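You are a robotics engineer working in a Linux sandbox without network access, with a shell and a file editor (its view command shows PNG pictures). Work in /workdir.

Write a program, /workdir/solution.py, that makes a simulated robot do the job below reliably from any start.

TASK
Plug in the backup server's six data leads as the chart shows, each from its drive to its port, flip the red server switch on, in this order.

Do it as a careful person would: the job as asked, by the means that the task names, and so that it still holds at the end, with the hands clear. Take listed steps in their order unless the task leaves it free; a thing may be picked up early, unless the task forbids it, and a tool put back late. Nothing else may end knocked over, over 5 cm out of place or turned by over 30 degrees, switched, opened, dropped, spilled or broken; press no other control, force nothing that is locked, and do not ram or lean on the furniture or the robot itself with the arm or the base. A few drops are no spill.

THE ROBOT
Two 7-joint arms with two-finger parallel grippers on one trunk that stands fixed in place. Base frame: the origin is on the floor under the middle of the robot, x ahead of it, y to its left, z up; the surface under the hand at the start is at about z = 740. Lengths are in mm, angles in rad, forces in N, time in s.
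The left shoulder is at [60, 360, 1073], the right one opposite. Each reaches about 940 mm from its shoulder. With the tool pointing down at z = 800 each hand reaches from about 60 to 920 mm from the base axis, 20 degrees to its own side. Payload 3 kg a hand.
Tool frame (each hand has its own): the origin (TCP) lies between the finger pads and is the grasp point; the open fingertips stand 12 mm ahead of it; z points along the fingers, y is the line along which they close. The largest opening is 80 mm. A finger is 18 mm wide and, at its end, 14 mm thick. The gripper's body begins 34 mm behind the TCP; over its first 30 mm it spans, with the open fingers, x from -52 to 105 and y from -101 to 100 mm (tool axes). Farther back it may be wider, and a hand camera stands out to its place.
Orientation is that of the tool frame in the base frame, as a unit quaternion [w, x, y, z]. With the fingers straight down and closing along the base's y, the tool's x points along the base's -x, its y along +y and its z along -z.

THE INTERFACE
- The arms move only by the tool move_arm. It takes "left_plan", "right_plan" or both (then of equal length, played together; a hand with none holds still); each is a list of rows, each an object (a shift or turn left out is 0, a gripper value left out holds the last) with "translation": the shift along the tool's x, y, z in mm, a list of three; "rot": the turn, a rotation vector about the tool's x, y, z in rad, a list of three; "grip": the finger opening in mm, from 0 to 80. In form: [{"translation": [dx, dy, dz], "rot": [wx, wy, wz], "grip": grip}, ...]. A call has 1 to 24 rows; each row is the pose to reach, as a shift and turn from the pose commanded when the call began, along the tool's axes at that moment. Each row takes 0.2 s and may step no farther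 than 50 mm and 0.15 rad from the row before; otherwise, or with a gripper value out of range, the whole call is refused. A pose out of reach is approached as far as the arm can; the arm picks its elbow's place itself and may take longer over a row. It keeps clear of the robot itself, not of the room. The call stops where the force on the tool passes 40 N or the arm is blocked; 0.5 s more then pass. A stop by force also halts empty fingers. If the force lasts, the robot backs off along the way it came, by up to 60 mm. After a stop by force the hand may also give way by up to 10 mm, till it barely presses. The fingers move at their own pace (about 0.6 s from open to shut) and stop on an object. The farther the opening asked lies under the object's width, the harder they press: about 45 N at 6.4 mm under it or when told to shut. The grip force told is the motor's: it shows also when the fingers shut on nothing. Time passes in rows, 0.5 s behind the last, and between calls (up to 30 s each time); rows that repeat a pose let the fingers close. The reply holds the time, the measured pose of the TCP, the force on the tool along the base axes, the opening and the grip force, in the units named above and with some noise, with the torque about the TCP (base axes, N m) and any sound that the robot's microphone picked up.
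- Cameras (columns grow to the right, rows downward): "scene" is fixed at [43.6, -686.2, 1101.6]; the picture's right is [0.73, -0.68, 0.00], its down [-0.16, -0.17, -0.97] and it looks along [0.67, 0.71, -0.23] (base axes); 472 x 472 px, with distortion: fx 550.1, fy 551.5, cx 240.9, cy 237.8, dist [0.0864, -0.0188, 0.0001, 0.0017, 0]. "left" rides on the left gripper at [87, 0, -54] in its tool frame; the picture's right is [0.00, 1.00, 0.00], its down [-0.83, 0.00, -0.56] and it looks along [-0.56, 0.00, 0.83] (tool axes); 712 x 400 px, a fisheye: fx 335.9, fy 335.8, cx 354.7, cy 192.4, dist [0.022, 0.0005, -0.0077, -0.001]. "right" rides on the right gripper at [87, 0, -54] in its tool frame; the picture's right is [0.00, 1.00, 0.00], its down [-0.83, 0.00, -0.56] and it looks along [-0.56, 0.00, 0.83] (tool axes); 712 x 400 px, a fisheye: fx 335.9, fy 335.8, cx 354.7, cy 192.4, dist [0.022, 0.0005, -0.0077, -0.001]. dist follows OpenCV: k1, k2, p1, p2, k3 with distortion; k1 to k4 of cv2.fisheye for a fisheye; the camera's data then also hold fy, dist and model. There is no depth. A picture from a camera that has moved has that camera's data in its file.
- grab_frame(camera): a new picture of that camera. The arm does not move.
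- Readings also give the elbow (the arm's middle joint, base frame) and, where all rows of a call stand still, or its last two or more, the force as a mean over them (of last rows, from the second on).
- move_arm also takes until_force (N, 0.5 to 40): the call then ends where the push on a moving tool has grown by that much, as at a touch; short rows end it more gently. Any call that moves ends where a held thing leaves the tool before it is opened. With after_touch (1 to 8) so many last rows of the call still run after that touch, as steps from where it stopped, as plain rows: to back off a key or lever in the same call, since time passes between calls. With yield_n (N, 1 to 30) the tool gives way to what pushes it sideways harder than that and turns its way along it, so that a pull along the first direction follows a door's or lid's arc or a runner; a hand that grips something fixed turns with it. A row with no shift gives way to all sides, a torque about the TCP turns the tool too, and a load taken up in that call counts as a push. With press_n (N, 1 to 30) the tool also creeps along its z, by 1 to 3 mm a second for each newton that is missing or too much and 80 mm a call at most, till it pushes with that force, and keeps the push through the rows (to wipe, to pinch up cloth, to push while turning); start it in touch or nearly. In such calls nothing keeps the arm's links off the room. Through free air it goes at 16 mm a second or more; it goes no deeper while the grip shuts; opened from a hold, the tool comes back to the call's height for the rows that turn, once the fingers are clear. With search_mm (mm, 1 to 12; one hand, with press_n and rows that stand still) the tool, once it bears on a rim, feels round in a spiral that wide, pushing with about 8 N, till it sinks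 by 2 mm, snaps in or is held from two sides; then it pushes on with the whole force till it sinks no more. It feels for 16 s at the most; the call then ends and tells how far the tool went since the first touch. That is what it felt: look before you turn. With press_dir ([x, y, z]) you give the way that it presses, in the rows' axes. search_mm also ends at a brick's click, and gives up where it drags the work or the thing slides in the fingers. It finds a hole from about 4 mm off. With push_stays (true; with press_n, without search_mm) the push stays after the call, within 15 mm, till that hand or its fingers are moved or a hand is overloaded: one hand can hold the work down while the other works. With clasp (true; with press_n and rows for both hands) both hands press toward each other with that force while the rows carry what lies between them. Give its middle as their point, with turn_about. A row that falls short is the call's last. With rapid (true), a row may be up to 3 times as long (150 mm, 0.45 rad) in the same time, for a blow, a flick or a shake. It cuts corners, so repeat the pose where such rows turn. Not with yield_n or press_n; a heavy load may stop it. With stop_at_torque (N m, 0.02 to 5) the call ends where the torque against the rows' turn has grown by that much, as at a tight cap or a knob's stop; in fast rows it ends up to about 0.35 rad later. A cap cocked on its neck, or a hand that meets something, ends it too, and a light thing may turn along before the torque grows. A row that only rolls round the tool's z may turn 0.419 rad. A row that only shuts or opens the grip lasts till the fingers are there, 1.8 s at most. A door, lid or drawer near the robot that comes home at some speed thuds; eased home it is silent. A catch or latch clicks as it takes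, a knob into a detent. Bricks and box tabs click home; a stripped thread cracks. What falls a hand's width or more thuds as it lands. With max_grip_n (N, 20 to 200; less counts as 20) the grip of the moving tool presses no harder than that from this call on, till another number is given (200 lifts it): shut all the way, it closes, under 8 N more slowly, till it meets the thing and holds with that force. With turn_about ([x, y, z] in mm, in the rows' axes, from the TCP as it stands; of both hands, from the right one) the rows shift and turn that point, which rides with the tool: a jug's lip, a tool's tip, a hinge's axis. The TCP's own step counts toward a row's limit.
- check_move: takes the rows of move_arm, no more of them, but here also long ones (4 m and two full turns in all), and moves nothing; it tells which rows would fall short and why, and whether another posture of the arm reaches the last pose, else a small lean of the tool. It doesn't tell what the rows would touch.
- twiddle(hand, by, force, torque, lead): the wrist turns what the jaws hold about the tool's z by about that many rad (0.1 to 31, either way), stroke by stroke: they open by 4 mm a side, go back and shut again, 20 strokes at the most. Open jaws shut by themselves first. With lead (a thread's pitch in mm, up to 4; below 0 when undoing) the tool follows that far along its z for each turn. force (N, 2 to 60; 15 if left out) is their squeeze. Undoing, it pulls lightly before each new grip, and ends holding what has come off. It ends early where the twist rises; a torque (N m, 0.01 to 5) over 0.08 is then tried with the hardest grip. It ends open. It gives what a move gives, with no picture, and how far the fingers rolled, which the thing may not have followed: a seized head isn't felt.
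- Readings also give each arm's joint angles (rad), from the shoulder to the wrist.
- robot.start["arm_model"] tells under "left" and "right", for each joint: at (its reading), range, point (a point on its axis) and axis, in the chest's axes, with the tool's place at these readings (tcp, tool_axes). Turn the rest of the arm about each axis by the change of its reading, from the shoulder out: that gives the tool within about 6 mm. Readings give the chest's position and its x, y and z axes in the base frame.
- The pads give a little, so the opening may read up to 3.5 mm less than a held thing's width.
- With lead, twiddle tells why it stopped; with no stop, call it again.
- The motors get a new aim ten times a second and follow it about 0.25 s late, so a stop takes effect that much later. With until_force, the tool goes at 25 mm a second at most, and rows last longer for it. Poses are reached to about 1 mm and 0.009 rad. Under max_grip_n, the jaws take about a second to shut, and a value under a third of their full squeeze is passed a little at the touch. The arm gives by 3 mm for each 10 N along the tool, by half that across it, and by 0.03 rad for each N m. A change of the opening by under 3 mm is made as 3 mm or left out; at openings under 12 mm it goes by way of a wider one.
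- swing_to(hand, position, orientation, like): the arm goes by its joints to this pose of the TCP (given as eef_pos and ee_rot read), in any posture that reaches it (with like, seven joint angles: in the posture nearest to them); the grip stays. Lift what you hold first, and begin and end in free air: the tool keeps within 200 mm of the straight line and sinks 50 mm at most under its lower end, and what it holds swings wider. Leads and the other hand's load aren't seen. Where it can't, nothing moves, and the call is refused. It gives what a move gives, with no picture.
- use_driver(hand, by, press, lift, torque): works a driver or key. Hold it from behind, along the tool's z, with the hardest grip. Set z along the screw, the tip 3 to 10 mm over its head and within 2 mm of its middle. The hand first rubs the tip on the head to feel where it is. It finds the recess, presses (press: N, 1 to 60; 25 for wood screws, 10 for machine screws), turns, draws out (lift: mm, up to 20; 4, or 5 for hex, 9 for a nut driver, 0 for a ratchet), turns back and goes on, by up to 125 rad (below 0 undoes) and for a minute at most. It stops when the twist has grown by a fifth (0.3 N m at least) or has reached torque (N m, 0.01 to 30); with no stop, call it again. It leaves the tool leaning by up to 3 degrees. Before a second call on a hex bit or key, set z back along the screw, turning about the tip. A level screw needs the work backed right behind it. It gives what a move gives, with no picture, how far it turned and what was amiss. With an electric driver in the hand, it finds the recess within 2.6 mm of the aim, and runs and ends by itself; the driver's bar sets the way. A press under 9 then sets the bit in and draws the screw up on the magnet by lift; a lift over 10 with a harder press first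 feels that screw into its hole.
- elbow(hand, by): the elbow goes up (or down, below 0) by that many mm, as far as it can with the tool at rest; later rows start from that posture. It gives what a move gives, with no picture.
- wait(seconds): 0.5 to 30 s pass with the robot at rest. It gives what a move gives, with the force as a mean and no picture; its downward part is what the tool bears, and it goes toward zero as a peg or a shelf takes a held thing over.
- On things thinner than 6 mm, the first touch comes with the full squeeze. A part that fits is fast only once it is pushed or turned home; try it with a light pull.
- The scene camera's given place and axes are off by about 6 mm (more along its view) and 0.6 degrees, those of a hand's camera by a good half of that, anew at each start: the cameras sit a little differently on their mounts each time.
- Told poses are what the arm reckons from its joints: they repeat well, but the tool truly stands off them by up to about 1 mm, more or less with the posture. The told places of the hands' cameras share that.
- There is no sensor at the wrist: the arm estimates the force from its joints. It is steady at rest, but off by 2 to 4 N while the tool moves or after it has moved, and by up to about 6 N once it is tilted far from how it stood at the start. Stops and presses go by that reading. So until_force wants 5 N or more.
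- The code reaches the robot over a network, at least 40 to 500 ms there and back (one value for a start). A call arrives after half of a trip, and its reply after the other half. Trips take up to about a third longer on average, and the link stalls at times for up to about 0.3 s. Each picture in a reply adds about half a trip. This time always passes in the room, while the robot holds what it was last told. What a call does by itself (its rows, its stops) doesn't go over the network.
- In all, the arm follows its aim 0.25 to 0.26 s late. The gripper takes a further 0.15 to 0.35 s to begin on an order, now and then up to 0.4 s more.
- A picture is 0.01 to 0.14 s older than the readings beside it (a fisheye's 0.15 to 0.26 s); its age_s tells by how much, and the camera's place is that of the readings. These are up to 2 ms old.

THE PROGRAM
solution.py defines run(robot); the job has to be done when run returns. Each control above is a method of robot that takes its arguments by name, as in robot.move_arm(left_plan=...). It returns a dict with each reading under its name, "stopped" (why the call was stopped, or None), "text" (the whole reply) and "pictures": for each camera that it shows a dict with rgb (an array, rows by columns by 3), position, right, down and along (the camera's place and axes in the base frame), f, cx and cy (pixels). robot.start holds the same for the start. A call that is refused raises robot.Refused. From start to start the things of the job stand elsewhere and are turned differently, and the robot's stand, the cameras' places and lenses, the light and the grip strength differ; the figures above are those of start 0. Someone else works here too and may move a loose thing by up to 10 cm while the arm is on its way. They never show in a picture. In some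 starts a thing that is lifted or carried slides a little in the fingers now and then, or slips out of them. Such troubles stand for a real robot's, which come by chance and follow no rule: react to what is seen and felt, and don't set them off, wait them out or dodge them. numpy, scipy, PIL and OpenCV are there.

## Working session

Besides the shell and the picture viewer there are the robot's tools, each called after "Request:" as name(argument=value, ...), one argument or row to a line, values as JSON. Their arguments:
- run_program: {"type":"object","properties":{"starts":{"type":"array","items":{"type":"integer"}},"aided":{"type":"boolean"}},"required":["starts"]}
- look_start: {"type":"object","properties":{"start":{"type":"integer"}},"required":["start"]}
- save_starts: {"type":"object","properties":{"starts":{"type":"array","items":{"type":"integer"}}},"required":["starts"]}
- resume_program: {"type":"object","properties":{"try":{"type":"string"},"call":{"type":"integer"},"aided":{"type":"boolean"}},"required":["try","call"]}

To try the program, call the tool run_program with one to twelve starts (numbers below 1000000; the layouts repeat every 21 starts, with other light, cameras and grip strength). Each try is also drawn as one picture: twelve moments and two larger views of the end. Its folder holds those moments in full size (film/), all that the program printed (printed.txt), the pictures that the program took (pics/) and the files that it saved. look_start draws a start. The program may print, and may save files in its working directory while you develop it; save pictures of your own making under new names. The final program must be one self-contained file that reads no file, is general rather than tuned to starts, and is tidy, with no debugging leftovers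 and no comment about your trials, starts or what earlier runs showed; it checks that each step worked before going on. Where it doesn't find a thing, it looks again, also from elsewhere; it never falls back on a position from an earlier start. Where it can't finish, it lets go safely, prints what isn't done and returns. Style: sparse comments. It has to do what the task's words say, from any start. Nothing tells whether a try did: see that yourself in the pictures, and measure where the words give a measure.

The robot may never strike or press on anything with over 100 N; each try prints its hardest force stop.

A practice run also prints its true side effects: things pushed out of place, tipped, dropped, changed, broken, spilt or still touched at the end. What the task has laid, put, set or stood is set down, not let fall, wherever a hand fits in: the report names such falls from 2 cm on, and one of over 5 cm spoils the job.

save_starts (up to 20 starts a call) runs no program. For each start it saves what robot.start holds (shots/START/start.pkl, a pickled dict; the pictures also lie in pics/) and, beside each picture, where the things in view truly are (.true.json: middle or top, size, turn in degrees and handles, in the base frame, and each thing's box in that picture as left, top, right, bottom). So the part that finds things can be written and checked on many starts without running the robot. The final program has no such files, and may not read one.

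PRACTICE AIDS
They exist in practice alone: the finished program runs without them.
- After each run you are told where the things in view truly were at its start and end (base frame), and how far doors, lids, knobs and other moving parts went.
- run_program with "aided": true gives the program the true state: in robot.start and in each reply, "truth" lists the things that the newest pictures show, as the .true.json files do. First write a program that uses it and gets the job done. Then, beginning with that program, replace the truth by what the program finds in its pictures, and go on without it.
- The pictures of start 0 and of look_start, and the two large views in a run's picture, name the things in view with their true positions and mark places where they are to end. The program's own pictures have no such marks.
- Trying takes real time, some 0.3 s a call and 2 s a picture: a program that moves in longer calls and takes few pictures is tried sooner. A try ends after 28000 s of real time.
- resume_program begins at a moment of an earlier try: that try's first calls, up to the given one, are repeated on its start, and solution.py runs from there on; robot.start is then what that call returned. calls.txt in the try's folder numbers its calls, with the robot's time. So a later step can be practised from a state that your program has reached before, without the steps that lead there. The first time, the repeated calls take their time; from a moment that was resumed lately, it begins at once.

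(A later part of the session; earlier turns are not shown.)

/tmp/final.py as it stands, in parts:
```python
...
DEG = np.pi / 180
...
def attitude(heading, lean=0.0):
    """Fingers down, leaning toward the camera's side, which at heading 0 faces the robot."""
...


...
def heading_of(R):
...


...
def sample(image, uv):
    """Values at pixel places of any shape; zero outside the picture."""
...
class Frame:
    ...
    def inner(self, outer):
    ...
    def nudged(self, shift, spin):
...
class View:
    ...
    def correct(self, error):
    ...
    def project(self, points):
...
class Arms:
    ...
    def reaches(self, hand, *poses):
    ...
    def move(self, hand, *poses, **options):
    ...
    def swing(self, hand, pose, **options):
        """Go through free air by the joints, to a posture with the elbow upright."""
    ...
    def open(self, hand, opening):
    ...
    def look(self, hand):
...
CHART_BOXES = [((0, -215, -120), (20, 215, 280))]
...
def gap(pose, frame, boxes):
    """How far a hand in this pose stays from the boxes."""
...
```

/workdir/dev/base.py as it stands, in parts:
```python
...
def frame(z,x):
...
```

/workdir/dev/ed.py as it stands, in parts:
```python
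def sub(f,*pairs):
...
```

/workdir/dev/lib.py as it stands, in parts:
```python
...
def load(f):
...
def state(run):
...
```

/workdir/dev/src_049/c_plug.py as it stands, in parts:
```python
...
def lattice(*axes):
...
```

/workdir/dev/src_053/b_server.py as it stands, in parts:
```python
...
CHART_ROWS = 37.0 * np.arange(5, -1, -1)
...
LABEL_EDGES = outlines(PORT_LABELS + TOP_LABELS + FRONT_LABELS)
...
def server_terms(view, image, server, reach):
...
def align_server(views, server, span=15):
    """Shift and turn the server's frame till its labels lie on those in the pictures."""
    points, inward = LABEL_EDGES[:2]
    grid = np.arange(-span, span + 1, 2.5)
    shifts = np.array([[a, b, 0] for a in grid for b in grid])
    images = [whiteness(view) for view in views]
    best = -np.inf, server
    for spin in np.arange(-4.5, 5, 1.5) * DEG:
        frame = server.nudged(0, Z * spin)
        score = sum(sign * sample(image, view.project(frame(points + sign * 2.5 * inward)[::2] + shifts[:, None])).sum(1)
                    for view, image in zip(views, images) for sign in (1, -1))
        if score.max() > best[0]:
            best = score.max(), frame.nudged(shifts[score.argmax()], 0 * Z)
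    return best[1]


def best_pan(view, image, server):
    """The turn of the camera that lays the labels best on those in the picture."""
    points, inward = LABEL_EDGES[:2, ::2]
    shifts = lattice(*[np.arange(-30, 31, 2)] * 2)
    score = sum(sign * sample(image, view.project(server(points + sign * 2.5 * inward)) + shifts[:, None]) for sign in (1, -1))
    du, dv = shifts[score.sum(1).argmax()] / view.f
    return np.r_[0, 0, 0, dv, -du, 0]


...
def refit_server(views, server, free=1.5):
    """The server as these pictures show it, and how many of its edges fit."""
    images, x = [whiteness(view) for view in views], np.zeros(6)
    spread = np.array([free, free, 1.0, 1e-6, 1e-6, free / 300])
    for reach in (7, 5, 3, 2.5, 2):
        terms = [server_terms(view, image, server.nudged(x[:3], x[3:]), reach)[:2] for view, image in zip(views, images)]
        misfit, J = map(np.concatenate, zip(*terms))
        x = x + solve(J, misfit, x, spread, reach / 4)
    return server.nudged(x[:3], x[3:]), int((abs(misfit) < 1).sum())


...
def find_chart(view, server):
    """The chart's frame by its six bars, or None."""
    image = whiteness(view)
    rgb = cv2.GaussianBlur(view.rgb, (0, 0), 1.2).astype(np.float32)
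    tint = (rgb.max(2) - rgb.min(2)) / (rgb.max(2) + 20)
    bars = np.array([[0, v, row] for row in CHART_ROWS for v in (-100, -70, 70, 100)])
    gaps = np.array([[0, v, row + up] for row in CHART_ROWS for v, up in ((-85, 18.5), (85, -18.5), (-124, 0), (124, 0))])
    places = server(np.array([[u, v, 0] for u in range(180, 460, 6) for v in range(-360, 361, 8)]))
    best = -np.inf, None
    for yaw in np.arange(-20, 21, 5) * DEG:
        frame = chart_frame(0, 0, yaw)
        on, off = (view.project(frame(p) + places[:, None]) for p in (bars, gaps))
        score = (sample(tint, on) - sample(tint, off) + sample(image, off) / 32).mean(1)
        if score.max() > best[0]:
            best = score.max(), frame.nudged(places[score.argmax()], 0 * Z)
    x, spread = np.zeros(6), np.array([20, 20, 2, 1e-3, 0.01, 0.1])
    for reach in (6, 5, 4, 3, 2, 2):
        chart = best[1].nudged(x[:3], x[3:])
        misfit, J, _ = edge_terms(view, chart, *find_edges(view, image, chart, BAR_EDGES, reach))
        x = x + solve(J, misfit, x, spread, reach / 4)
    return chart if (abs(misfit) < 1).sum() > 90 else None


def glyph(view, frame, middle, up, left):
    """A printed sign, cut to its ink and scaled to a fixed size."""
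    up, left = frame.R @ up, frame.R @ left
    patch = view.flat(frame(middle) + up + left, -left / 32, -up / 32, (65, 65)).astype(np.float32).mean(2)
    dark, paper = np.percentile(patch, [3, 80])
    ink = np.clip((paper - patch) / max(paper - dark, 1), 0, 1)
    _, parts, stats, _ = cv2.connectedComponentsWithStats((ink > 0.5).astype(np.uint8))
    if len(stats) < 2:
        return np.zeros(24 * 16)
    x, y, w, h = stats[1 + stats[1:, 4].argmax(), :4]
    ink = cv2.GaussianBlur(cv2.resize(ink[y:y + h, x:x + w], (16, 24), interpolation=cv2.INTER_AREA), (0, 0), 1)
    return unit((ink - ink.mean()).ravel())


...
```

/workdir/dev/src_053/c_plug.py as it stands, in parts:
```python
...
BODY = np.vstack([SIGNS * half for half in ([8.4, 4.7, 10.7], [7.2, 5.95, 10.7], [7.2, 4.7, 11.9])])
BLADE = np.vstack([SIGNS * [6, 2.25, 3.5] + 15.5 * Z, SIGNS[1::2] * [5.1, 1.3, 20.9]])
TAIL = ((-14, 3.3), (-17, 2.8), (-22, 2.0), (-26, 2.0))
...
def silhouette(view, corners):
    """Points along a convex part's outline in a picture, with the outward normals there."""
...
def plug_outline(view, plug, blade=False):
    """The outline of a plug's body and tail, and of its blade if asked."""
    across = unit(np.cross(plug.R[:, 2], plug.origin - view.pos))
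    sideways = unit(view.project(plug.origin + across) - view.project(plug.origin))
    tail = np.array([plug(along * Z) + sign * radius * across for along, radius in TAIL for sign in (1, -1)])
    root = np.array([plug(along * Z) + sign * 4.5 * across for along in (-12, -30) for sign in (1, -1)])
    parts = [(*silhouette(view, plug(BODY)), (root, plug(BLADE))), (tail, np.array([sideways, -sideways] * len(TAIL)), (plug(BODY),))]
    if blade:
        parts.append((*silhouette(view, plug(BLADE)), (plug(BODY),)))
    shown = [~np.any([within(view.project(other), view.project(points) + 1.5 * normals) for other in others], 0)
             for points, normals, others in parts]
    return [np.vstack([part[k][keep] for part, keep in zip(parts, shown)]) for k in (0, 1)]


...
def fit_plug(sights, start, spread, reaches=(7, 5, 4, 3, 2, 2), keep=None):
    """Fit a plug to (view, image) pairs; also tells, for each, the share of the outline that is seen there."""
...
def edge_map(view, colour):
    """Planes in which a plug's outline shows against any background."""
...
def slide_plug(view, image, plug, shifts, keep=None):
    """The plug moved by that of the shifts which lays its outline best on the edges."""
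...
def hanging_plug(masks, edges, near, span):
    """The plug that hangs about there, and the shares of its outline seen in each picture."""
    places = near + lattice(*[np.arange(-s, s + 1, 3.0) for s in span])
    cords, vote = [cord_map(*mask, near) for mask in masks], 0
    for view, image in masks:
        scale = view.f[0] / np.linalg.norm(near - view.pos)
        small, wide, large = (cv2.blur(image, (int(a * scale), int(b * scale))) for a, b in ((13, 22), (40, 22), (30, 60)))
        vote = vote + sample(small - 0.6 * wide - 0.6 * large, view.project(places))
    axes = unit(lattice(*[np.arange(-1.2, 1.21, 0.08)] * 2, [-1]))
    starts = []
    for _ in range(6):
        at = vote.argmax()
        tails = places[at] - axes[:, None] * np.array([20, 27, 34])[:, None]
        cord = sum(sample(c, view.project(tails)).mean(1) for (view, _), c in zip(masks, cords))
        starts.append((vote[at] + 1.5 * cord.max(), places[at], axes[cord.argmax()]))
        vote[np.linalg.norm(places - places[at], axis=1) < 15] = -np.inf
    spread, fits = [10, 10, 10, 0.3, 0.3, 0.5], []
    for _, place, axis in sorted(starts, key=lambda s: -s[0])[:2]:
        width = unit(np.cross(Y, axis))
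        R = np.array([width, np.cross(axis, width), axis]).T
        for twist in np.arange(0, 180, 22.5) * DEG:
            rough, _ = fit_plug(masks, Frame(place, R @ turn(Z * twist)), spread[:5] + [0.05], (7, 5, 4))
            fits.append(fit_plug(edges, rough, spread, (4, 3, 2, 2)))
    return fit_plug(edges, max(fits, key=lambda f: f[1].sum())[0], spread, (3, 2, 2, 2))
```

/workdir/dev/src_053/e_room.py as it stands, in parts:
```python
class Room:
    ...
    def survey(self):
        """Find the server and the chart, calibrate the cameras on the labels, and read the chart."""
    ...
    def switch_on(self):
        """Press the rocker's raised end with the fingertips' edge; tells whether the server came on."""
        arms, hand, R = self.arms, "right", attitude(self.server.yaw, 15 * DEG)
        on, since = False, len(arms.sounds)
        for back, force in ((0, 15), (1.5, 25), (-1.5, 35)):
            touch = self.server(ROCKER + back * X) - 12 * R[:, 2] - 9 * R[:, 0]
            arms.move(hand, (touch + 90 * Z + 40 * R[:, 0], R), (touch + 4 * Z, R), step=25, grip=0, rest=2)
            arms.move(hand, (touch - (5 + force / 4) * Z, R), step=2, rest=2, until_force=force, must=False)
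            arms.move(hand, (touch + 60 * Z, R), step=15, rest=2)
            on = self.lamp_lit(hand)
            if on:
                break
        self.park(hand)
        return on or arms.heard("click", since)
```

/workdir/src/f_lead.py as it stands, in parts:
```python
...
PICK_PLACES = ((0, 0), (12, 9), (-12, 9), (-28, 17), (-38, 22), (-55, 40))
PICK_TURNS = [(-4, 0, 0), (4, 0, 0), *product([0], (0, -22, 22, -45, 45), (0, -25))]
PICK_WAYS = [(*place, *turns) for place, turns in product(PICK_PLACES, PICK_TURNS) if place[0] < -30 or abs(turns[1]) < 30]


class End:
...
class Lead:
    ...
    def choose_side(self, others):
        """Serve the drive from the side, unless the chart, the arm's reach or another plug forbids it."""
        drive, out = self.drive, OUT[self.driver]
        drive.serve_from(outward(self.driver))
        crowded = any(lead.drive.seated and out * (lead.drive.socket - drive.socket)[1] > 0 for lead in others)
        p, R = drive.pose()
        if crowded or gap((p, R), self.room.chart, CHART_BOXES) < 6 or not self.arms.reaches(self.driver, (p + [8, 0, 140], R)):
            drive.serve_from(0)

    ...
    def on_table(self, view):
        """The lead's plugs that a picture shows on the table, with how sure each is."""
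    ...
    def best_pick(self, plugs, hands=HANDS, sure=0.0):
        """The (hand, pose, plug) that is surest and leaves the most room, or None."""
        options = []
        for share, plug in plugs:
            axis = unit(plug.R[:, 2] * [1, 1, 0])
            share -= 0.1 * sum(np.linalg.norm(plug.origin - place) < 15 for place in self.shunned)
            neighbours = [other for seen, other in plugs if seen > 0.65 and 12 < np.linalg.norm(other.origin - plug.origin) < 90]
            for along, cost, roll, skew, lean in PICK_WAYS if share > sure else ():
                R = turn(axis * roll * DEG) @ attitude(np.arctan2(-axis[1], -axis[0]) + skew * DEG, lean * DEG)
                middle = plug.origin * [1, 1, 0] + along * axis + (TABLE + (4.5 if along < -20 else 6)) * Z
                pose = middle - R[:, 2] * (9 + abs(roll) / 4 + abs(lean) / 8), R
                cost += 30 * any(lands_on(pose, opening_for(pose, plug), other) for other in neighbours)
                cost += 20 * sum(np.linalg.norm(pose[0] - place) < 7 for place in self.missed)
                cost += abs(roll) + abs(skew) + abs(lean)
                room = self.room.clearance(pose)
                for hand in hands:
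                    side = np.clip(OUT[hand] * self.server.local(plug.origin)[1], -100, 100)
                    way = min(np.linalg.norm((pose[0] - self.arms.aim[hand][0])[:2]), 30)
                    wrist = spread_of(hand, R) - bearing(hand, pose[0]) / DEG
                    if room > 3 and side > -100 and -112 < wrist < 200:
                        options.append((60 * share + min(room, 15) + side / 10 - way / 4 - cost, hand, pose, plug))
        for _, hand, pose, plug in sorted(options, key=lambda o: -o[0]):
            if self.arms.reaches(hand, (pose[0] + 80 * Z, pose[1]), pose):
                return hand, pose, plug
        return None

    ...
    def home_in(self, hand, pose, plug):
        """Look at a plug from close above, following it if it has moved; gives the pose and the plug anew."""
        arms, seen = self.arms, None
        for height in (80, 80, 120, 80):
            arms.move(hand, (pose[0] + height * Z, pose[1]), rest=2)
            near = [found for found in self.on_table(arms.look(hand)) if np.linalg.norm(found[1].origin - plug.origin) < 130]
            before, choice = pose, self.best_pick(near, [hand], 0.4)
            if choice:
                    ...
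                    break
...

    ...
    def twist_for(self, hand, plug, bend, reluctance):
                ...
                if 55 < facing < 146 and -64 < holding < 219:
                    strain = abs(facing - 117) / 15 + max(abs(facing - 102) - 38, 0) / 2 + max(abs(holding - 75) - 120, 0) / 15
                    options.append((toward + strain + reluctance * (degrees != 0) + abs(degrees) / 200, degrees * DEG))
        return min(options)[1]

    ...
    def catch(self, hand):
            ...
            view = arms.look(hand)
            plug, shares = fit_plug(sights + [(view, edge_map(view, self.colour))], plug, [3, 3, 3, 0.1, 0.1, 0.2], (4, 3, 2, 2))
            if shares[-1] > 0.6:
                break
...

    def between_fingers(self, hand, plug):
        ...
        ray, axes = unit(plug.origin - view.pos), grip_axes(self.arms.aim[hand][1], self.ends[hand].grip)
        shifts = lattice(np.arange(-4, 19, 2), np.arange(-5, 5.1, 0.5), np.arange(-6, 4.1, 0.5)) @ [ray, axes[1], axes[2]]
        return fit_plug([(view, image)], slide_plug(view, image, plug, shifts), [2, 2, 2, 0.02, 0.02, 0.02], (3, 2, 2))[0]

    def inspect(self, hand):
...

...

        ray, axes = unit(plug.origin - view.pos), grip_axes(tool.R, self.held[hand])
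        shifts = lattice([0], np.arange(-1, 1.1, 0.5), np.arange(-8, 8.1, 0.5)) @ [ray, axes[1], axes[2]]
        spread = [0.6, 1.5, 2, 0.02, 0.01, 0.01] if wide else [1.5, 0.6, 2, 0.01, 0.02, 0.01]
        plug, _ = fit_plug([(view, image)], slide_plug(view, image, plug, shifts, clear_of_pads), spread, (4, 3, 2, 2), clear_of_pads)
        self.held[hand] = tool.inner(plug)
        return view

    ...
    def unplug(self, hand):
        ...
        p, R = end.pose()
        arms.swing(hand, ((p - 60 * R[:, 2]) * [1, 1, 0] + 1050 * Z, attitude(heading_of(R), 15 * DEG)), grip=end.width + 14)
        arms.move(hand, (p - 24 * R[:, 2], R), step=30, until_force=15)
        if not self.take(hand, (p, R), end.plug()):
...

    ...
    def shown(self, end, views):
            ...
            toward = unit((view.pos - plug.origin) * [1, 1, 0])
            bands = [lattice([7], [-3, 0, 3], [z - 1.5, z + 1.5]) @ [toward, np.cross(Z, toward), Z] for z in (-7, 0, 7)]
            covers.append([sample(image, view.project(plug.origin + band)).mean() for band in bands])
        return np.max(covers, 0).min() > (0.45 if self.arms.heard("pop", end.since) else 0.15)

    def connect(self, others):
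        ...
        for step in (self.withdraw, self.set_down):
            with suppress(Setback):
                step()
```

```bash
cd /workdir; python3 - <<'E'
exec(open('dev/ed.py').read())
sub('src/b_server.py',
('''        score = sum(sign * sample(image, view.project(frame(points + sign * 2.5 * inward)[::2] + shifts[:, None])).sum(1)
                    for view, image in zip(views, images) for sign in (1, -1))
''','''        score = sum(sign * sample(image, view.project(frame(points + sign * 2.5 * inward) + shifts[:, None])).sum(1)
                    for view, image in zip(views, images) for sign in (1, -1))
'''),
('''    points, inward = LABEL_EDGES[:2]
''','''    points, inward = LABEL_EDGES[:2, ::2]
'''),
('''    score = sum(sign * sample(image, view.project(server(points + sign * 2.5 * inward)) + shifts[:, None]) for sign in (1, -1))
''','''    score = sum(sign * sample(image, view.project(server(points + sign * 2.5 * inward)) + shifts[:, None])
                for sign in (1, -1))
'''),
('''        terms = [server_terms(view, image, server.nudged(x[:3], x[3:]), reach)[:2] for view, image in zip(views, images)]
''','''        frame = server.nudged(x[:3], x[3:])
        terms = [server_terms(view, image, frame, reach)[:2] for view, image in zip(views, images)]
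'''),
('''    gaps = np.array([[0, v, row + up] for row in CHART_ROWS for v, up in ((-85, 18.5), (85, -18.5), (-124, 0), (124, 0))])
''','''    gaps = np.array([[0, v, row + up] for row in CHART_ROWS
                     for v, up in ((-85, 18.5), (85, -18.5), (-124, 0), (124, 0))])
'''),
('''    _, parts, stats, _ = cv2.connectedComponentsWithStats((ink > 0.5).astype(np.uint8))
''','''    stats = cv2.connectedComponentsWithStats((ink > 0.5).astype(np.uint8))[2]
'''))
sub('src/c_plug.py',
('''    parts = [(*silhouette(view, plug(BODY)), (root, plug(BLADE))), (tail, np.array([sideways, -sideways] * len(TAIL)), (plug(BODY),))]
''','''    parts = [(*silhouette(view, plug(BODY)), (root, plug(BLADE))),
             (tail, np.array([sideways, -sideways] * len(TAIL)), (plug(BODY),))]
'''),
('''        small, wide, large = (cv2.blur(image, (int(a * scale), int(b * scale))) for a, b in ((13, 22), (40, 22), (30, 60)))
''','''        small, wide, large = (cv2.blur(image, (int(a * scale), int(b * scale)))
                              for a, b in ((13, 22), (40, 22), (30, 60)))
'''))
sub('src/f_lead.py',
('''PICK_WAYS = [(*place, *turns) for place, turns in product(PICK_PLACES, PICK_TURNS) if place[0] < -30 or abs(turns[1]) < 30]
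''','''PICK_WAYS = [(*place, *turns) for place, turns in product(PICK_PLACES, PICK_TURNS)
             if place[0] < -30 or abs(turns[1]) < 30]
'''),
('''        if crowded or gap((p, R), self.room.chart, CHART_BOXES) < 6 or not self.arms.reaches(self.driver, (p + [8, 0, 140], R)):
''','''        cramped = gap((p, R), self.room.chart, CHART_BOXES) < 6
        if crowded or cramped or not self.arms.reaches(self.driver, (p + [8, 0, 140], R)):
'''),
('''            neighbours = [other for seen, other in plugs if seen > 0.65 and 12 < np.linalg.norm(other.origin - plug.origin) < 90]
''','''            neighbours = [other for seen, other in plugs
                          if seen > 0.65 and 12 < np.linalg.norm(other.origin - plug.origin) < 90]
'''),
('''            near = [found for found in self.on_table(arms.look(hand)) if np.linalg.norm(found[1].origin - plug.origin) < 130]
''','''            near = [(share, other) for share, other in self.on_table(arms.look(hand))
                    if np.linalg.norm(other.origin - plug.origin) < 130]
'''),
('''                    strain = abs(facing - 117) / 15 + max(abs(facing - 102) - 38, 0) / 2 + max(abs(holding - 75) - 120, 0) / 15
''','''                    strain = abs(facing - 117) / 15 + max(abs(facing - 102) - 38, 0) / 2
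                    strain += max(abs(holding - 75) - 120, 0) / 15
'''),
('''            plug, shares = fit_plug(sights + [(view, edge_map(view, self.colour))], plug, [3, 3, 3, 0.1, 0.1, 0.2], (4, 3, 2, 2))
''','''            sights.append((view, edge_map(view, self.colour)))
            plug, shares = fit_plug(sights, plug, [3, 3, 3, 0.1, 0.1, 0.2], (4, 3, 2, 2))
'''),
('''        shifts = lattice(np.arange(-4, 19, 2), np.arange(-5, 5.1, 0.5), np.arange(-6, 4.1, 0.5)) @ [ray, axes[1], axes[2]]
        return fit_plug([(view, image)], slide_plug(view, image, plug, shifts), [2, 2, 2, 0.02, 0.02, 0.02], (3, 2, 2))[0]
''','''        shifts = lattice(np.arange(-4, 19, 2), np.arange(-5, 5.1, 0.5), np.arange(-6, 4.1, 0.5)) @ [ray, *axes[1:]]
        rough = slide_plug(view, image, plug, shifts)
        return fit_plug([(view, image)], rough, [2, 2, 2, 0.02, 0.02, 0.02], (3, 2, 2))[0]
'''),
('''np.arange(-8, 8.1, 0.5)) @ [ray, axes[1], axes[2]]''','''np.arange(-8, 8.1, 0.5)) @ [ray, *axes[1:]]'''),
('''        plug, _ = fit_plug([(view, image)], slide_plug(view, image, plug, shifts, clear_of_pads), spread, (4, 3, 2, 2), clear_of_pads)
        self.held[hand] = tool.inner(plug)
''','''        rough = slide_plug(view, image, plug, shifts, clear_of_pads)
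        self.held[hand] = tool.inner(fit_plug([(view, image)], rough, spread, (4, 3, 2, 2), clear_of_pads)[0])
'''),
('''        arms.swing(hand, ((p - 60 * R[:, 2]) * [1, 1, 0] + 1050 * Z, attitude(heading_of(R), 15 * DEG)), grip=end.width + 14)
''','''        above = (p - 60 * R[:, 2]) * [1, 1, 0] + 1050 * Z, attitude(heading_of(R), 15 * DEG)
        arms.swing(hand, above, grip=end.width + 14)
'''),
('''            bands = [lattice([7], [-3, 0, 3], [z - 1.5, z + 1.5]) @ [toward, np.cross(Z, toward), Z] for z in (-7, 0, 7)]
''','''            axes = [toward, np.cross(Z, toward), Z]
            bands = [lattice([7], [-3, 0, 3], [z - 1.5, z + 1.5]) @ axes for z in (-7, 0, 7)]
'''))
sub('src/e_room.py',
('''            arms.move(hand, (touch + 90 * Z + 40 * R[:, 0], R), (touch + 4 * Z, R), step=25, grip=0, rest=2)
            arms.move(hand, (touch - (5 + force / 4) * Z, R), step=2, rest=2, until_force=force, must=False)
            arms.move(hand, (touch + 60 * Z, R), step=15, rest=2)
''','''            with suppress(Setback):
                arms.move(hand, (touch + 90 * Z + 40 * R[:, 0], R), (touch + 4 * Z, R), step=25, grip=0, rest=2)
                arms.move(hand, (touch - (5 + force / 4) * Z, R), step=2, rest=2, until_force=force)
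            arms.move(hand, (touch + 60 * Z, R), step=15, rest=2, must=False)
'''))
E
python3 dev/final.py; sed -n 95,115p src/b_server.py; python3 - <<'E'
exec(open('/workdir/dev/lib.py').read())
run='runs/053_start71'; s,c,d=state(run)
vs=[load(f) for f in sorted(glob.glob(run+'/0[01]*survey.pk'))]
a=align_server(vs[4:6],s.nudged([6,-5,0],Z*0.03)); print(a.origin-s.origin, (a.yaw-s.yaw)/DEG, refit_server(vs[4:8],s)[1])
print(find_chart(vs[8].correct(d['error']['left']),s).origin-c.origin)
E
```

```text
once: ['run', '__call__']
attr never read: set()
1640 lines; longest [119, 119, 119, 119, 119, 120, 120, 120] ; over 120: 0
["# The server's own axes: from the middle of the port row back to the drives, to the left, and up.", "# The far views come first, as a camera's error shifts them least.", "# A plug's own axes: from the middle of its body along its width, its thickness, and toward its tip.", '# What cannot be table is made black and white by turns, which leaves the median alone.', '# The labels repeat, so the rough place may be off along their row.', "# Ways to take a lying plug: a place along it with its cost, and the hand's roll, skew and lean.", '# The lean keeps the wrist from its stretched posture, where forces read wrongly.', "# A little lift on the way makes the plug follow the cord's twist.", "# Near the end of the wrist's range the plug goes in a little aslant."]
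[] 
    return best[1] if best[0] > 0.03 else None


def align_server(views, server, span=15):
    """Shift and turn the server's frame till its labels lie on those in the pictures."""
    points, inward = LABEL_EDGES[:2, ::2]
    grid = np.arange(-span, span + 1, 2.5)
    shifts = np.array([[a, b, 0] for a in grid for b in grid])
    images = [whiteness(view) for view in views]
    best = -np.inf, server
    for spin in np.arange(-4.5, 5, 1.5) * DEG:
        frame = server.nudged(0, Z * spin)
        score = sum(sign * sample(image, view.project(frame(points + sign * 2.5 * inward) + shifts[:, None])).sum(1)
                    for view, image in zip(views, images) for sign in (1, -1))
        if score.max() > best[0]:
            best = score.max(), frame.nudged(shifts[score.argmax()], 0 * Z)
    return best[1]


def best_pan(view, image, server):
    """The turn of the camera that lays the labels best on those in the picture."""
[1.  2.5 0. ] 0.2188733853924691 796
[0. 0. 0.]
```

```bash
cd /workdir; sed -i 's/step=2, rest=2, until_force=force)/step=2, rest=2, until_force=force, must=False)/' src/e_room.py; python3 dev/final.py | head -3; rm -rf dev/src_054; cp -r src dev/src_054; cp solution.py dev/solution_054.py
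```

```text
once: ['run', '__call__']
attr never read: set()
1640 lines; longest [119, 119, 119, 119, 119, 120, 120, 120] ; over 120: 0
```

Request:
run_program(
  starts=[20,210,214,216,218,219,220,221,223,224,225,226],
)

```text
start 20: the program ran to its end; ended at 1089 s after 706 calls; force stops 1, the hardest at 40 N; side effects: none; picture: runs/054_start20/film.png
truly, at the start (base frame, mm): red data lead middle [589.0, 104.0, 743.0]; red plug middle [486.0, 66.0, 746.0], turned -57.0 degrees; red plug middle [512.0, 26.0, 746.0], turned -57.0 degrees; yellow data lead middle [554.0, -263.0, 743.0]; yellow plug middle [446.0, -294.0, 746.0], turned -61.0 degrees; yellow plug middle [476.0, -337.0, 746.0], turned -61.0 degrees; green data lead middle [644.0, 324.0, 743.0]; green plug middle [548.0, 377.0, 746.0], turned -106.0 degrees; green plug middle [534.0, 330.0, 746.0], turned -106.0 degrees; blue data lead middle [628.0, -393.0, 743.0]; blue plug middle [526.0, -432.0, 746.0], turned -56.0 degrees; blue plug middle [553.0, -472.0, 746.0], turned -56.0 degrees; white data lead middle [823.0, 276.0, 743.0]; white plug middle [714.0, 280.0, 746.0], turned -80.0 degrees; white plug middle [722.0, 233.0, 746.0], turned -80.0 degrees; purple data lead middle [565.0, -202.0, 760.0]
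truly, at the end (base frame, mm): red data lead middle [775.0, -43.0, 877.0]; red plug middle [827.0, 26.0, 870.0], turned 176.0 degrees; red plug middle [687.0, -7.0, 792.0], turned -5.0 degrees; yellow data lead middle [785.0, -92.0, 881.0]; yellow plug middle [824.0, -14.0, 870.0], turned 175.0 degrees; yellow plug middle [682.0, -87.0, 792.0], turned -5.0 degrees; green data lead middle [758.0, -51.0, 849.0]; green plug middle [822.0, -54.0, 870.0], turned 175.0 degrees; green plug middle [689.0, 33.0, 792.0], turned -5.0 degrees; blue data lead middle [756.0, -105.0, 829.0]; blue plug middle [678.0, -167.0, 792.0], turned 178.0 degrees; blue plug middle [820.0, -94.0, 870.0], turned -2.0 degrees; white data lead middle [758.0, -96.0, 838.0]; white plug middle [818.0, -134.0, 870.0], turned -1.0 degrees; white plug middle [685.0, -47.0, 792.0], turned -4.0 degrees; purple data lead middle [745.0, -116.0, 918.0]
All six leads are plugged in, and the server is on.

start 210: the program ran to its end; ended at 1374 s after 825 calls; force stops 1, the hardest at 40 N; side effects: none; picture: runs/054_start210/film.png
truly, at the start (base frame, mm): red data lead middle [552.0, 209.0, 743.0]; red plug middle [449.0, 239.0, 746.0], turned -98.0 degrees; red plug middle [442.0, 192.0, 746.0], turned -98.0 degrees; yellow data lead middle [603.0, -272.0, 743.0]; yellow plug middle [510.0, -216.0, 746.0], turned -112.0 degrees; yellow plug middle [493.0, -261.0, 746.0], turned -112.0 degrees; green data lead middle [682.0, 455.0, 744.0]; green plug middle [603.0, 533.0, 746.0], turned -125.0 degrees; green plug middle [587.0, 499.0, 746.0], turned -128.0 degrees; blue data lead middle [778.0, -306.0, 743.0]; blue plug middle [669.0, -317.0, 746.0], turned -71.0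 degrees; blue plug middle [684.0, -363.0, 746.0], turned -71.0 degrees; white data lead middle [703.0, 378.0, 744.0]; white plug middle [597.0, 381.0, 746.0], turned -78.0 degrees; white plug middle [597.0, 341.0, 746.0], turned -84.0 degrees; purple data lead middle [582.0, -53.0, 743.0]
truly, at the end (base frame, mm): red data lead middle [723.0, 59.0, 896.0]; red plug middle [778.0, 132.0, 870.0], turned 179.0 degrees; red plug middle [639.0, 94.0, 792.0], turned 179.0 degrees; yellow data lead middle [730.0, 5.0, 882.0]; yellow plug middle [777.0, 92.0, 870.0], turned 178.0 degrees; yellow plug middle [638.0, 14.0, 792.0], turned -2.0 degrees; green data lead middle [699.0, 44.0, 873.0]; green plug middle [640.0, 134.0, 792.0], turned 178.0 degrees; green plug middle [776.0, 52.0, 870.0], turned -2.0 degrees; blue data lead middle [701.0, 24.0, 870.0]; blue plug middle [638.0, -66.0, 792.0], turned 1.0 degrees; blue plug middle [776.0, 12.0, 870.0], turned 0.0 degrees; white data lead middle [743.0, 56.0, 874.0]; white plug middle [639.0, 54.0, 792.0], turned -179.0 degrees; white plug middle [776.0, -28.0, 870.0], turned 0.0 degrees; purple data lead middle [714.0, 2.0, 900.0]
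All six leads are plugged in, and the server is on.

start 214: the program ran to its end; ended at 1153 s after 739 calls; force stops 0; side effects: none; picture: runs/054_start214/film.png
truly, at the start (base frame, mm): red data lead middle [636.0, 187.0, 743.0]; red plug middle [528.0, 171.0, 746.0], turned -69.0 degrees; red plug middle [545.0, 126.0, 746.0], turned -69.0 degrees; yellow data lead middle [726.0, -405.0, 743.0]; yellow plug middle [620.0, -381.0, 746.0], turned -90.0 degrees; yellow plug middle [619.0, -429.0, 746.0], turned -90.0 degrees; green data lead middle [696.0, 282.0, 743.0]; green plug middle [611.0, 351.0, 746.0], turned -117.0 degrees; green plug middle [590.0, 309.0, 746.0], turned -117.0 degrees; blue data lead middle [643.0, -471.0, 743.0]; blue plug middle [540.0, -427.0, 746.0], turned -95.0 degrees; blue plug middle [536.0, -475.0, 746.0], turned -95.0 degrees; white data lead middle [718.0, 146.0, 743.0]; white plug middle [611.0, 165.0, 746.0], turned -88.0 degrees; white plug middle [613.0, 117.0, 746.0], turned -87.0 degrees; purple data lead middle [830.0, -330.0, 743.0]
truly, at the end (base frame, mm): red data lead middle [677.0, -70.0, 882.0]; red plug middle [739.0, -11.0, 870.0], turned 169.0 degrees; red plug middle [597.0, -24.0, 792.0], turned -11.0 degrees; yellow data lead middle [674.0, -127.0, 875.0]; yellow plug middle [732.0, -50.0, 870.0], turned 168.0 degrees; yellow plug middle [581.0, -102.0, 792.0], turned -11.0 degrees; green data lead middle [644.0, -78.0, 874.0]; green plug middle [724.0, -89.0, 870.0], turned 168.0 degrees; green plug middle [604.0, 16.0, 792.0], turned -13.0 degrees; blue data lead middle [645.0, -102.0, 865.0]; blue plug middle [566.0, -181.0, 792.0], turned -9.0 degrees;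 blue plug middle [717.0, -129.0, 870.0], turned -9.0 degrees; white data lead middle [692.0, -81.0, 873.0]; white plug middle [589.0, -63.0, 792.0], turned 171.0 degrees; white plug middle [709.0, -168.0, 870.0], turned -9.0 degrees; purple data lead middle [654.0, -129.0, 899.0]
All six leads are plugged in, and the server is on.

start 216: the program ran to its end; ended at 1128 s after 730 calls; force stops 0; side effects: none; picture: runs/054_start216/film.png
truly, at the start (base frame, mm): red data lead middle [630.0, 116.0, 743.0]; red plug middle [524.0, 141.0, 746.0], turned -91.0 degrees; red plug middle [523.0, 93.0, 746.0], turned -91.0 degrees; yellow data lead middle [589.0, -316.0, 743.0]; yellow plug middle [480.0, -307.0, 746.0], turned -82.0 degrees; yellow plug middle [487.0, -355.0, 746.0], turned -82.0 degrees; green data lead middle [655.0, 270.0, 743.0]; green plug middle [577.0, 347.0, 746.0], turned -122.0 degrees; green plug middle [552.0, 306.0, 746.0], turned -122.0 degrees; blue data lead middle [554.0, -415.0, 743.0]; blue plug middle [445.0, -425.0, 746.0], turned -72.0 degrees; blue plug middle [460.0, -471.0, 746.0], turned -72.0 degrees; white data lead middle [587.0, 282.0, 746.0]; white plug middle [475.0, 274.0, 746.0], turned -53.0 degrees; white plug middle [504.0, 236.0, 746.0], turned -53.0 degrees; purple data lead middle [744.0, -313.0, 743.0]
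truly, at the end (base frame, mm): red data lead middle [648.0, -71.0, 882.0]; red plug middle [690.0, 3.0, 870.0], turned -174.0 degrees; red plug middle [557.0, -52.0, 792.0], turned 6.0 degrees; yellow data lead middle [660.0, -127.0, 874.0]; yellow plug middle [694.0, -37.0, 870.0], turned -175.0 degrees; yellow plug middle [565.0, -132.0, 792.0], turned 6.0 degrees; green data lead middle [623.0, -90.0, 873.0]; green plug middle [699.0, -77.0, 870.0], turned -175.0 degrees; green plug middle [553.0, -12.0, 792.0], turned 4.0 degrees; blue data lead middle [636.0, -123.0, 849.0]; blue plug middle [575.0, -211.0, 792.0], turned -172.0 degrees; blue plug middle [703.0, -116.0, 870.0], turned 7.0 degrees; white data lead middle [669.0, -76.0, 872.0]; white plug middle [562.0, -92.0, 792.0], turned 4.0 degrees; white plug middle [708.0, -156.0, 870.0], turned 8.0 degrees; purple data lead middle [651.0, -132.0, 889.0]
All six leads are plugged in, and the server is on.

start 218: the program ran to its end; ended at 1400 s after 699 calls; force stops 0; side effects: none; picture: runs/054_start218/film.png
truly, at the start (base frame, mm): red data lead middle [505.0, 300.0, 743.0]; red plug middle [395.0, 299.0, 746.0], turned -77.0 degrees; red plug middle [406.0, 252.0, 746.0], turned -77.0 degrees; yellow data lead middle [762.0, -204.0, 743.0]; yellow plug middle [654.0, -233.0, 746.0], turned -66.0 degrees; yellow plug middle [679.0, -270.0, 746.0], turned -62.0 degrees; green data lead middle [586.0, 487.0, 743.0]; green plug middle [484.0, 525.0, 746.0], turned -98.0 degrees; green plug middle [477.0, 478.0, 746.0], turned -98.0 degrees; blue data lead middle [609.0, -421.0, 743.0]; blue plug middle [526.0, -350.0, 746.0], turned -118.0 degrees; blue plug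 middle [504.0, -393.0, 746.0], turned -118.0 degrees; white data lead middle [586.0, 384.0, 743.0]; white plug middle [481.0, 414.0, 746.0], turned -93.0 degrees; white plug middle [478.0, 366.0, 746.0], turned -93.0 degrees; purple data lead middle [644.0, -159.0, 743.0]
truly, at the end (base frame, mm): red data lead middle [573.0, 99.0, 882.0]; red plug middle [619.0, 171.0, 870.0], turned -178.0 degrees; red plug middle [483.0, 124.0, 792.0], turned 3.0 degrees; yellow data lead middle [584.0, 43.0, 875.0]; yellow plug middle [621.0, 131.0, 870.0], turned -178.0 degrees; yellow plug middle [488.0, 44.0, 792.0], turned 2.0 degrees; green data lead middle [547.0, 82.0, 874.0]; green plug middle [623.0, 92.0, 870.0], turned -178.0 degrees; green plug middle [481.0, 164.0, 792.0], turned 1.0 degrees; blue data lead middle [557.0, 49.0, 848.0]; blue plug middle [493.0, -36.0, 792.0], turned -175.0 degrees; blue plug middle [625.0, 52.0, 870.0], turned 5.0 degrees; white data lead middle [590.0, 93.0, 874.0]; white plug middle [486.0, 84.0, 792.0], turned -175.0 degrees; white plug middle [628.0, 12.0, 870.0], turned 5.0 degrees; purple data lead middle [574.0, 40.0, 889.0]
truly, parts that move: red server switch turns from 0 (shut) to 26 (open) degrees: -0 at the start, -0 to -0 on the way, -0 at the end
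All six leads are plugged in, and the server is on.

start 219: the program ran to its end; ended at 1287 s after 745 calls; force stops 0; side effects: none; picture: runs/054_start219/film.png
truly, at the start (base frame, mm): red data lead middle [595.0, 103.0, 743.0]; red plug middle [488.0, 120.0, 746.0], turned -89.0 degrees; red plug middle [489.0, 72.0, 746.0], turned -89.0 degrees; yellow data lead middle [572.0, -307.0, 743.0]; yellow plug middle [483.0, -261.0, 746.0], turned -59.0 degrees; yellow plug middle [508.0, -302.0, 746.0], turned -59.0 degrees; green data lead middle [723.0, 321.0, 743.0]; green plug middle [625.0, 369.0, 746.0], turned -104.0 degrees; green plug middle [614.0, 322.0, 746.0], turned -104.0 degrees; blue data lead middle [724.0, -519.0, 743.0]; blue plug middle [624.0, -476.0, 746.0], turned -101.0 degrees; blue plug middle [615.0, -523.0, 746.0], turned -101.0 degrees; white data lead middle [635.0, 247.0, 743.0]; white plug middle [526.0, 234.0, 746.0], turned -71.0 degrees; white plug middle [542.0, 189.0, 746.0], turned -71.0 degrees; purple data lead middle [742.0, -316.0, 743.0]
truly, at the end (base frame, mm): red data lead middle [745.0, -71.0, 895.0]; red plug middle [814.0, -14.0, 870.0], turned 165.0 degrees; red plug middle [670.0, -19.0, 792.0], turned 166.0 degrees; yellow data lead middle [739.0, -114.0, 876.0]; yellow plug middle [804.0, -53.0, 870.0], turned -16.0 degrees; yellow plug middle [651.0, -97.0, 792.0], turned -15.0 degrees; green data lead middle [729.0, -74.0, 836.0]; green plug middle [795.0, -91.0, 870.0], turned 164.0 degrees; green plug middle [680.0, 20.0, 792.0], turned -16.0 degrees; blue data lead middle [717.0, -132.0, 837.0]; blue plug middle [785.0, -131.0, 870.0], turned -13.0 degrees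; blue plug middle [632.0, -174.0, 792.0], turned -12.0 degrees; white data lead middle [721.0, -126.0, 837.0]; white plug middle [775.0, -169.0, 870.0], turned -12.0 degrees; white plug middle [661.0, -58.0, 792.0], turned -16.0 degrees; purple data lead middle [714.0, -153.0, 845.0]
All six leads are plugged in, and the server is on.

start 220: the program ran to its end; ended at 1193 s after 722 calls; force stops 0; side effects: none; picture: runs/054_start220/film.png
truly, at the start (base frame, mm): red data lead middle [553.0, 37.0, 743.0]; red plug middle [463.0, 99.0, 746.0], turned -110.0 degrees; red plug middle [445.0, 55.0, 746.0], turned -113.0 degrees; yellow data lead middle [542.0, -405.0, 743.0]; yellow plug middle [433.0, -392.0, 746.0], turned -84.0 degrees; yellow plug middle [438.0, -440.0, 746.0], turned -84.0 degrees; green data lead middle [558.0, 262.0, 743.0]; green plug middle [469.0, 326.0, 746.0], turned -113.0 degrees; green plug middle [450.0, 281.0, 746.0], turned -113.0 degrees; blue data lead middle [591.0, -560.0, 743.0]; blue plug middle [490.0, -518.0, 746.0], turned -100.0 degrees; blue plug middle [482.0, -565.0, 746.0], turned -100.0 degrees; white data lead middle [563.0, 152.0, 743.0]; white plug middle [478.0, 220.0, 746.0], turned -116.0 degrees; white plug middle [457.0, 177.0, 746.0], turned -116.0 degrees; purple data lead middle [556.0, -328.0, 743.0]
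truly, at the end (base frame, mm): red data lead middle [701.0, -51.0, 880.0]; red plug middle [752.0, 24.0, 870.0], turned -176.0 degrees; red plug middle [617.0, -26.0, 792.0], turned 3.0 degrees; yellow data lead middle [724.0, -103.0, 877.0]; yellow plug middle [755.0, -16.0, 870.0], turned -177.0 degrees; yellow plug middle [623.0, -106.0, 792.0], turned 2.0 degrees; green data lead middle [688.0, -64.0, 859.0]; green plug middle [758.0, -56.0, 870.0], turned -178.0 degrees; green plug middle [614.0, 13.0, 792.0], turned 2.0 degrees; blue data lead middle [695.0, -116.0, 841.0]; blue plug middle [760.0, -96.0, 870.0], turned 4.0 degrees; blue plug middle [629.0, -186.0, 792.0], turned 6.0 degrees; white data lead middle [696.0, -72.0, 846.0]; white plug middle [764.0, -136.0, 870.0], turned 6.0 degrees; white plug middle [620.0, -66.0, 792.0], turned 6.0 degrees; purple data lead middle [707.0, -112.0, 890.0]
All six leads are plugged in, and the server is on.

start 221: the program ran to its end; ended at 1412 s after 712 calls; force stops 0; side effects: none; picture: runs/054_start221/film.png
truly, at the start (base frame, mm): red data lead middle [536.0, 259.0, 743.0]; red plug middle [424.0, 277.0, 746.0], turned -67.0 degrees; red plug middle [443.0, 233.0, 746.0], turned -67.0 degrees; yellow data lead middle [516.0, -275.0, 743.0]; yellow plug middle [403.0, -265.0, 746.0], turned -60.0 degrees; yellow plug middle [427.0, -306.0, 746.0], turned -60.0 degrees; green data lead middle [540.0, 443.0, 743.0]; green plug middle [437.0, 408.0, 746.0], turned -58.0 degrees; green plug middle [462.0, 367.0, 746.0], turned -58.0 degrees; blue data lead middle [711.0, -403.0, 743.0]; blue plug middle [603.0, -423.0, 746.0], turned -67.0 degrees; blue plug middle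 [622.0, -467.0, 746.0], turned -67.0 degrees; white data lead middle [679.0, 322.0, 743.0]; white plug middle [570.0, 335.0, 746.0], turned -84.0 degrees; white plug middle [575.0, 287.0, 746.0], turned -84.0 degrees; purple data lead middle [676.0, -218.0, 743.0]
truly, at the end (base frame, mm): red data lead middle [592.0, 22.0, 881.0]; red plug middle [651.0, 88.0, 870.0], turned 177.0 degrees; red plug middle [512.0, 56.0, 792.0], turned -4.0 degrees; yellow data lead middle [594.0, -34.0, 879.0]; yellow plug middle [648.0, 49.0, 870.0], turned 177.0 degrees; yellow plug middle [507.0, -23.0, 792.0], turned -5.0 degrees; green data lead middle [569.0, 6.0, 870.0]; green plug middle [647.0, 9.0, 870.0], turned 175.0 degrees; green plug middle [513.0, 96.0, 792.0], turned -5.0 degrees; blue data lead middle [577.0, -45.0, 841.0]; blue plug middle [644.0, -31.0, 870.0], turned -2.0 degrees; blue plug middle [502.0, -103.0, 792.0], turned -1.0 degrees; white data lead middle [613.0, 16.0, 873.0]; white plug middle [509.0, 17.0, 792.0], turned 179.0 degrees; white plug middle [642.0, -71.0, 870.0], turned -2.0 degrees; purple data lead middle [587.0, -38.0, 888.0]
All six leads are plugged in, and the server is on.

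start 223: the program ran to its end; ended at 1274 s after 731 calls; force stops 0; side effects: none; picture: runs/054_start223/film.png
truly, at the start (base frame, mm): red data lead middle [602.0, 91.0, 743.0]; red plug middle [519.0, 163.0, 746.0], turned -119.0 degrees; red plug middle [496.0, 121.0, 746.0], turned -119.0 degrees; yellow data lead middle [623.0, -396.0, 743.0]; yellow plug middle [518.0, -366.0, 746.0], turned -93.0 degrees; yellow plug middle [515.0, -414.0, 746.0], turned -93.0 degrees; green data lead middle [537.0, 353.0, 743.0]; green plug middle [433.0, 321.0, 746.0], turned -60.0 degrees; green plug middle [456.0, 279.0, 746.0], turned -60.0 degrees; blue data lead middle [739.0, -629.0, 743.0]; blue plug middle [670.0, -543.0, 746.0], turned -128.0 degrees; blue plug middle [640.0, -581.0, 746.0], turned -128.0 degrees; white data lead middle [718.0, 298.0, 743.0]; white plug middle [609.0, 287.0, 746.0], turned -72.0 degrees; white plug middle [624.0, 242.0, 746.0], turned -72.0 degrees; purple data lead middle [578.0, -228.0, 743.0]
truly, at the end (base frame, mm): red data lead middle [751.0, -42.0, 888.0]; red plug middle [811.0, 26.0, 870.0], turned 178.0 degrees; red plug middle [672.0, -9.0, 792.0], turned -2.0 degrees; yellow data lead middle [764.0, -99.0, 875.0]; yellow plug middle [809.0, -15.0, 870.0], turned 176.0 degrees; yellow plug middle [669.0, -89.0, 792.0], turned -3.0 degrees; green data lead middle [729.0, -56.0, 875.0]; green plug middle [808.0, -54.0, 870.0], turned 176.0 degrees; green plug middle [673.0, 31.0, 792.0], turned -4.0 degrees; blue data lead middle [739.0, -108.0, 840.0]; blue plug middle [806.0, -94.0, 870.0], turned -1.0 degrees; blue plug middle [666.0, -169.0, 792.0], turned 0.0 degrees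; white data lead middle [774.0, -49.0, 873.0]; white plug middle [670.0, -49.0, 792.0], turned 179.0 degrees; white plug middle [805.0, -134.0, 870.0], turned -1.0 degrees; purple data lead middle [744.0, -169.0, 845.0]
All six leads are plugged in, and the server is on.

start 224: the program ran to its end; ended at 1436 s after 711 calls; force stops 1, the hardest at 40 N; side effects: none; picture: runs/054_start224/film.png
truly, at the start (base frame, mm): red data lead middle [567.0, 102.0, 743.0]; red plug middle [459.0, 86.0, 746.0], turned -69.0 degrees; red plug middle [476.0, 41.0, 746.0], turned -69.0 degrees; yellow data lead middle [650.0, -378.0, 743.0]; yellow plug middle [542.0, -396.0, 746.0], turned -68.0 degrees; yellow plug middle [561.0, -441.0, 746.0], turned -68.0 degrees; green data lead middle [630.0, 280.0, 743.0]; green plug middle [541.0, 344.0, 746.0], turned -113.0 degrees; green plug middle [522.0, 300.0, 746.0], turned -113.0 degrees; blue data lead middle [552.0, -488.0, 743.0]; blue plug middle [443.0, -474.0, 746.0], turned -85.0 degrees; blue plug middle [448.0, -522.0, 746.0], turned -85.0 degrees; white data lead middle [665.0, 185.0, 743.0]; white plug middle [568.0, 235.0, 746.0], turned -105.0 degrees; white plug middle [556.0, 189.0, 746.0], turned -105.0 degrees; purple data lead middle [567.0, -260.0, 743.0]
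truly, at the end (base frame, mm): red data lead middle [753.0, -58.0, 880.0]; red plug middle [791.0, 18.0, 870.0], turned -171.0 degrees; red plug middle [661.0, -42.0, 792.0], turned 8.0 degrees; yellow data lead middle [773.0, -110.0, 878.0]; yellow plug middle [797.0, -21.0, 870.0], turned -171.0 degrees; yellow plug middle [673.0, -121.0, 792.0], turned 8.0 degrees; green data lead middle [736.0, -74.0, 860.0]; green plug middle [803.0, -61.0, 870.0], turned -173.0 degrees; green plug middle [655.0, -3.0, 792.0], turned 7.0 degrees; blue data lead middle [750.0, -119.0, 839.0]; blue plug middle [686.0, -200.0, 792.0], turned -169.0 degrees; blue plug middle [809.0, -100.0, 870.0], turned 9.0 degrees; white data lead middle [746.0, -97.0, 842.0]; white plug middle [816.0, -140.0, 870.0], turned 10.0 degrees; white plug middle [667.0, -82.0, 792.0], turned 11.0 degrees; purple data lead middle [762.0, -120.0, 886.0]
All six leads are plugged in, and the server is on.

start 225: the program ran to its end; ended at 1437 s after 821 calls; force stops 1, the hardest at 40 N; side effects: none; picture: runs/054_start225/film.png
truly, at the start (base frame, mm): red data lead middle [489.0, -10.0, 743.0]; red plug middle [412.0, 69.0, 746.0], turned -123.0 degrees; red plug middle [386.0, 29.0, 746.0], turned -123.0 degrees; yellow data lead middle [561.0, -418.0, 743.0]; yellow plug middle [460.0, -370.0, 746.0], turned -99.0 degrees; yellow plug middle [453.0, -425.0, 746.0], turned -106.0 degrees; green data lead middle [534.0, 318.0, 744.0]; green plug middle [443.0, 384.0, 746.0], turned -112.0 degrees; green plug middle [430.0, 337.0, 746.0], turned -113.0 degrees; blue data lead middle [537.0, -443.0, 744.0]; blue plug middle [434.0, -480.0, 746.0], turned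 -57.0 degrees; blue plug middle [460.0, -521.0, 746.0], turned -58.0 degrees; white data lead middle [565.0, 240.0, 744.0]; white plug middle [467.0, 283.0, 747.0], turned -94.0 degrees; white plug middle [454.0, 239.0, 746.0], turned -103.0 degrees; purple data lead middle [509.0, -263.0, 743.0]
truly, at the end (base frame, mm): red data lead middle [692.0, -88.0, 882.0]; red plug middle [742.0, -21.0, 870.0], turned 178.0 degrees; red plug middle [603.0, -57.0, 792.0], turned -1.0 degrees; yellow data lead middle [694.0, -145.0, 876.0]; yellow plug middle [740.0, -61.0, 870.0], turned 177.0 degrees; yellow plug middle [599.0, -137.0, 792.0], turned -3.0 degrees; green data lead middle [668.0, -50.0, 863.0]; green plug middle [604.0, -17.0, 792.0], turned 180.0 degrees; green plug middle [739.0, -101.0, 870.0], turned 177.0 degrees; blue data lead middle [662.0, -126.0, 863.0]; blue plug middle [597.0, -217.0, 792.0], turned 0.0 degrees; blue plug middle [738.0, -141.0, 870.0], turned 0.0 degrees; white data lead middle [706.0, -98.0, 873.0]; white plug middle [601.0, -97.0, 792.0], turned -180.0 degrees; white plug middle [737.0, -181.0, 870.0], turned -2.0 degrees; purple data lead middle [688.0, -154.0, 900.0]
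All six leads are plugged in, and the server is on.

start 226: the program ran to its end; ended at 1180 s after 740 calls; force stops 1, the hardest at 40 N; side effects: none; picture: runs/054_start226/film.png
truly, at the start (base frame, mm): red data lead middle [725.0, 141.0, 744.0]; red plug middle [618.0, 167.0, 746.0], turned -91.0 degrees; red plug middle [618.0, 119.0, 746.0], turned -90.0 degrees; yellow data lead middle [564.0, -380.0, 743.0]; yellow plug middle [457.0, -360.0, 746.0], turned -88.0 degrees; yellow plug middle [458.0, -407.0, 746.0], turned -88.0 degrees; green data lead middle [659.0, 289.0, 743.0]; green plug middle [566.0, 347.0, 746.0], turned -109.0 degrees; green plug middle [550.0, 302.0, 746.0], turned -110.0 degrees; blue data lead middle [796.0, -565.0, 743.0]; blue plug middle [711.0, -497.0, 746.0], turned -116.0 degrees; blue plug middle [690.0, -540.0, 746.0], turned -116.0 degrees; white data lead middle [652.0, 184.0, 743.0]; white plug middle [543.0, 185.0, 746.0], turned -79.0 degrees; white plug middle [553.0, 138.0, 746.0], turned -79.0 degrees; purple data lead middle [672.0, -318.0, 743.0]
truly, at the end (base frame, mm): red data lead middle [637.0, -42.0, 900.0]; red plug middle [685.0, 31.0, 870.0], turned -177.0 degrees; red plug middle [550.0, -17.0, 792.0], turned -177.0 degrees; yellow data lead middle [652.0, -98.0, 875.0]; yellow plug middle [688.0, -9.0, 870.0], turned -177.0 degrees; yellow plug middle [555.0, -97.0, 792.0], turned 2.0 degrees; green data lead middle [613.0, -59.0, 876.0]; green plug middle [690.0, -49.0, 870.0], turned -178.0 degrees; green plug middle [548.0, 23.0, 792.0], turned 1.0 degrees; blue data lead middle [621.0, -91.0, 853.0]; blue plug middle [559.0, -177.0, 792.0], turned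 -175.0 degrees; blue plug middle [692.0, -89.0, 870.0], turned 5.0 degrees; white data lead middle [656.0, -46.0, 874.0]; white plug middle [552.0, -57.0, 792.0], turned -175.0 degrees; white plug middle [695.0, -129.0, 870.0], turned 4.0 degrees; purple data lead middle [631.0, -102.0, 898.0]
All six leads are plugged in, and the server is on.
```

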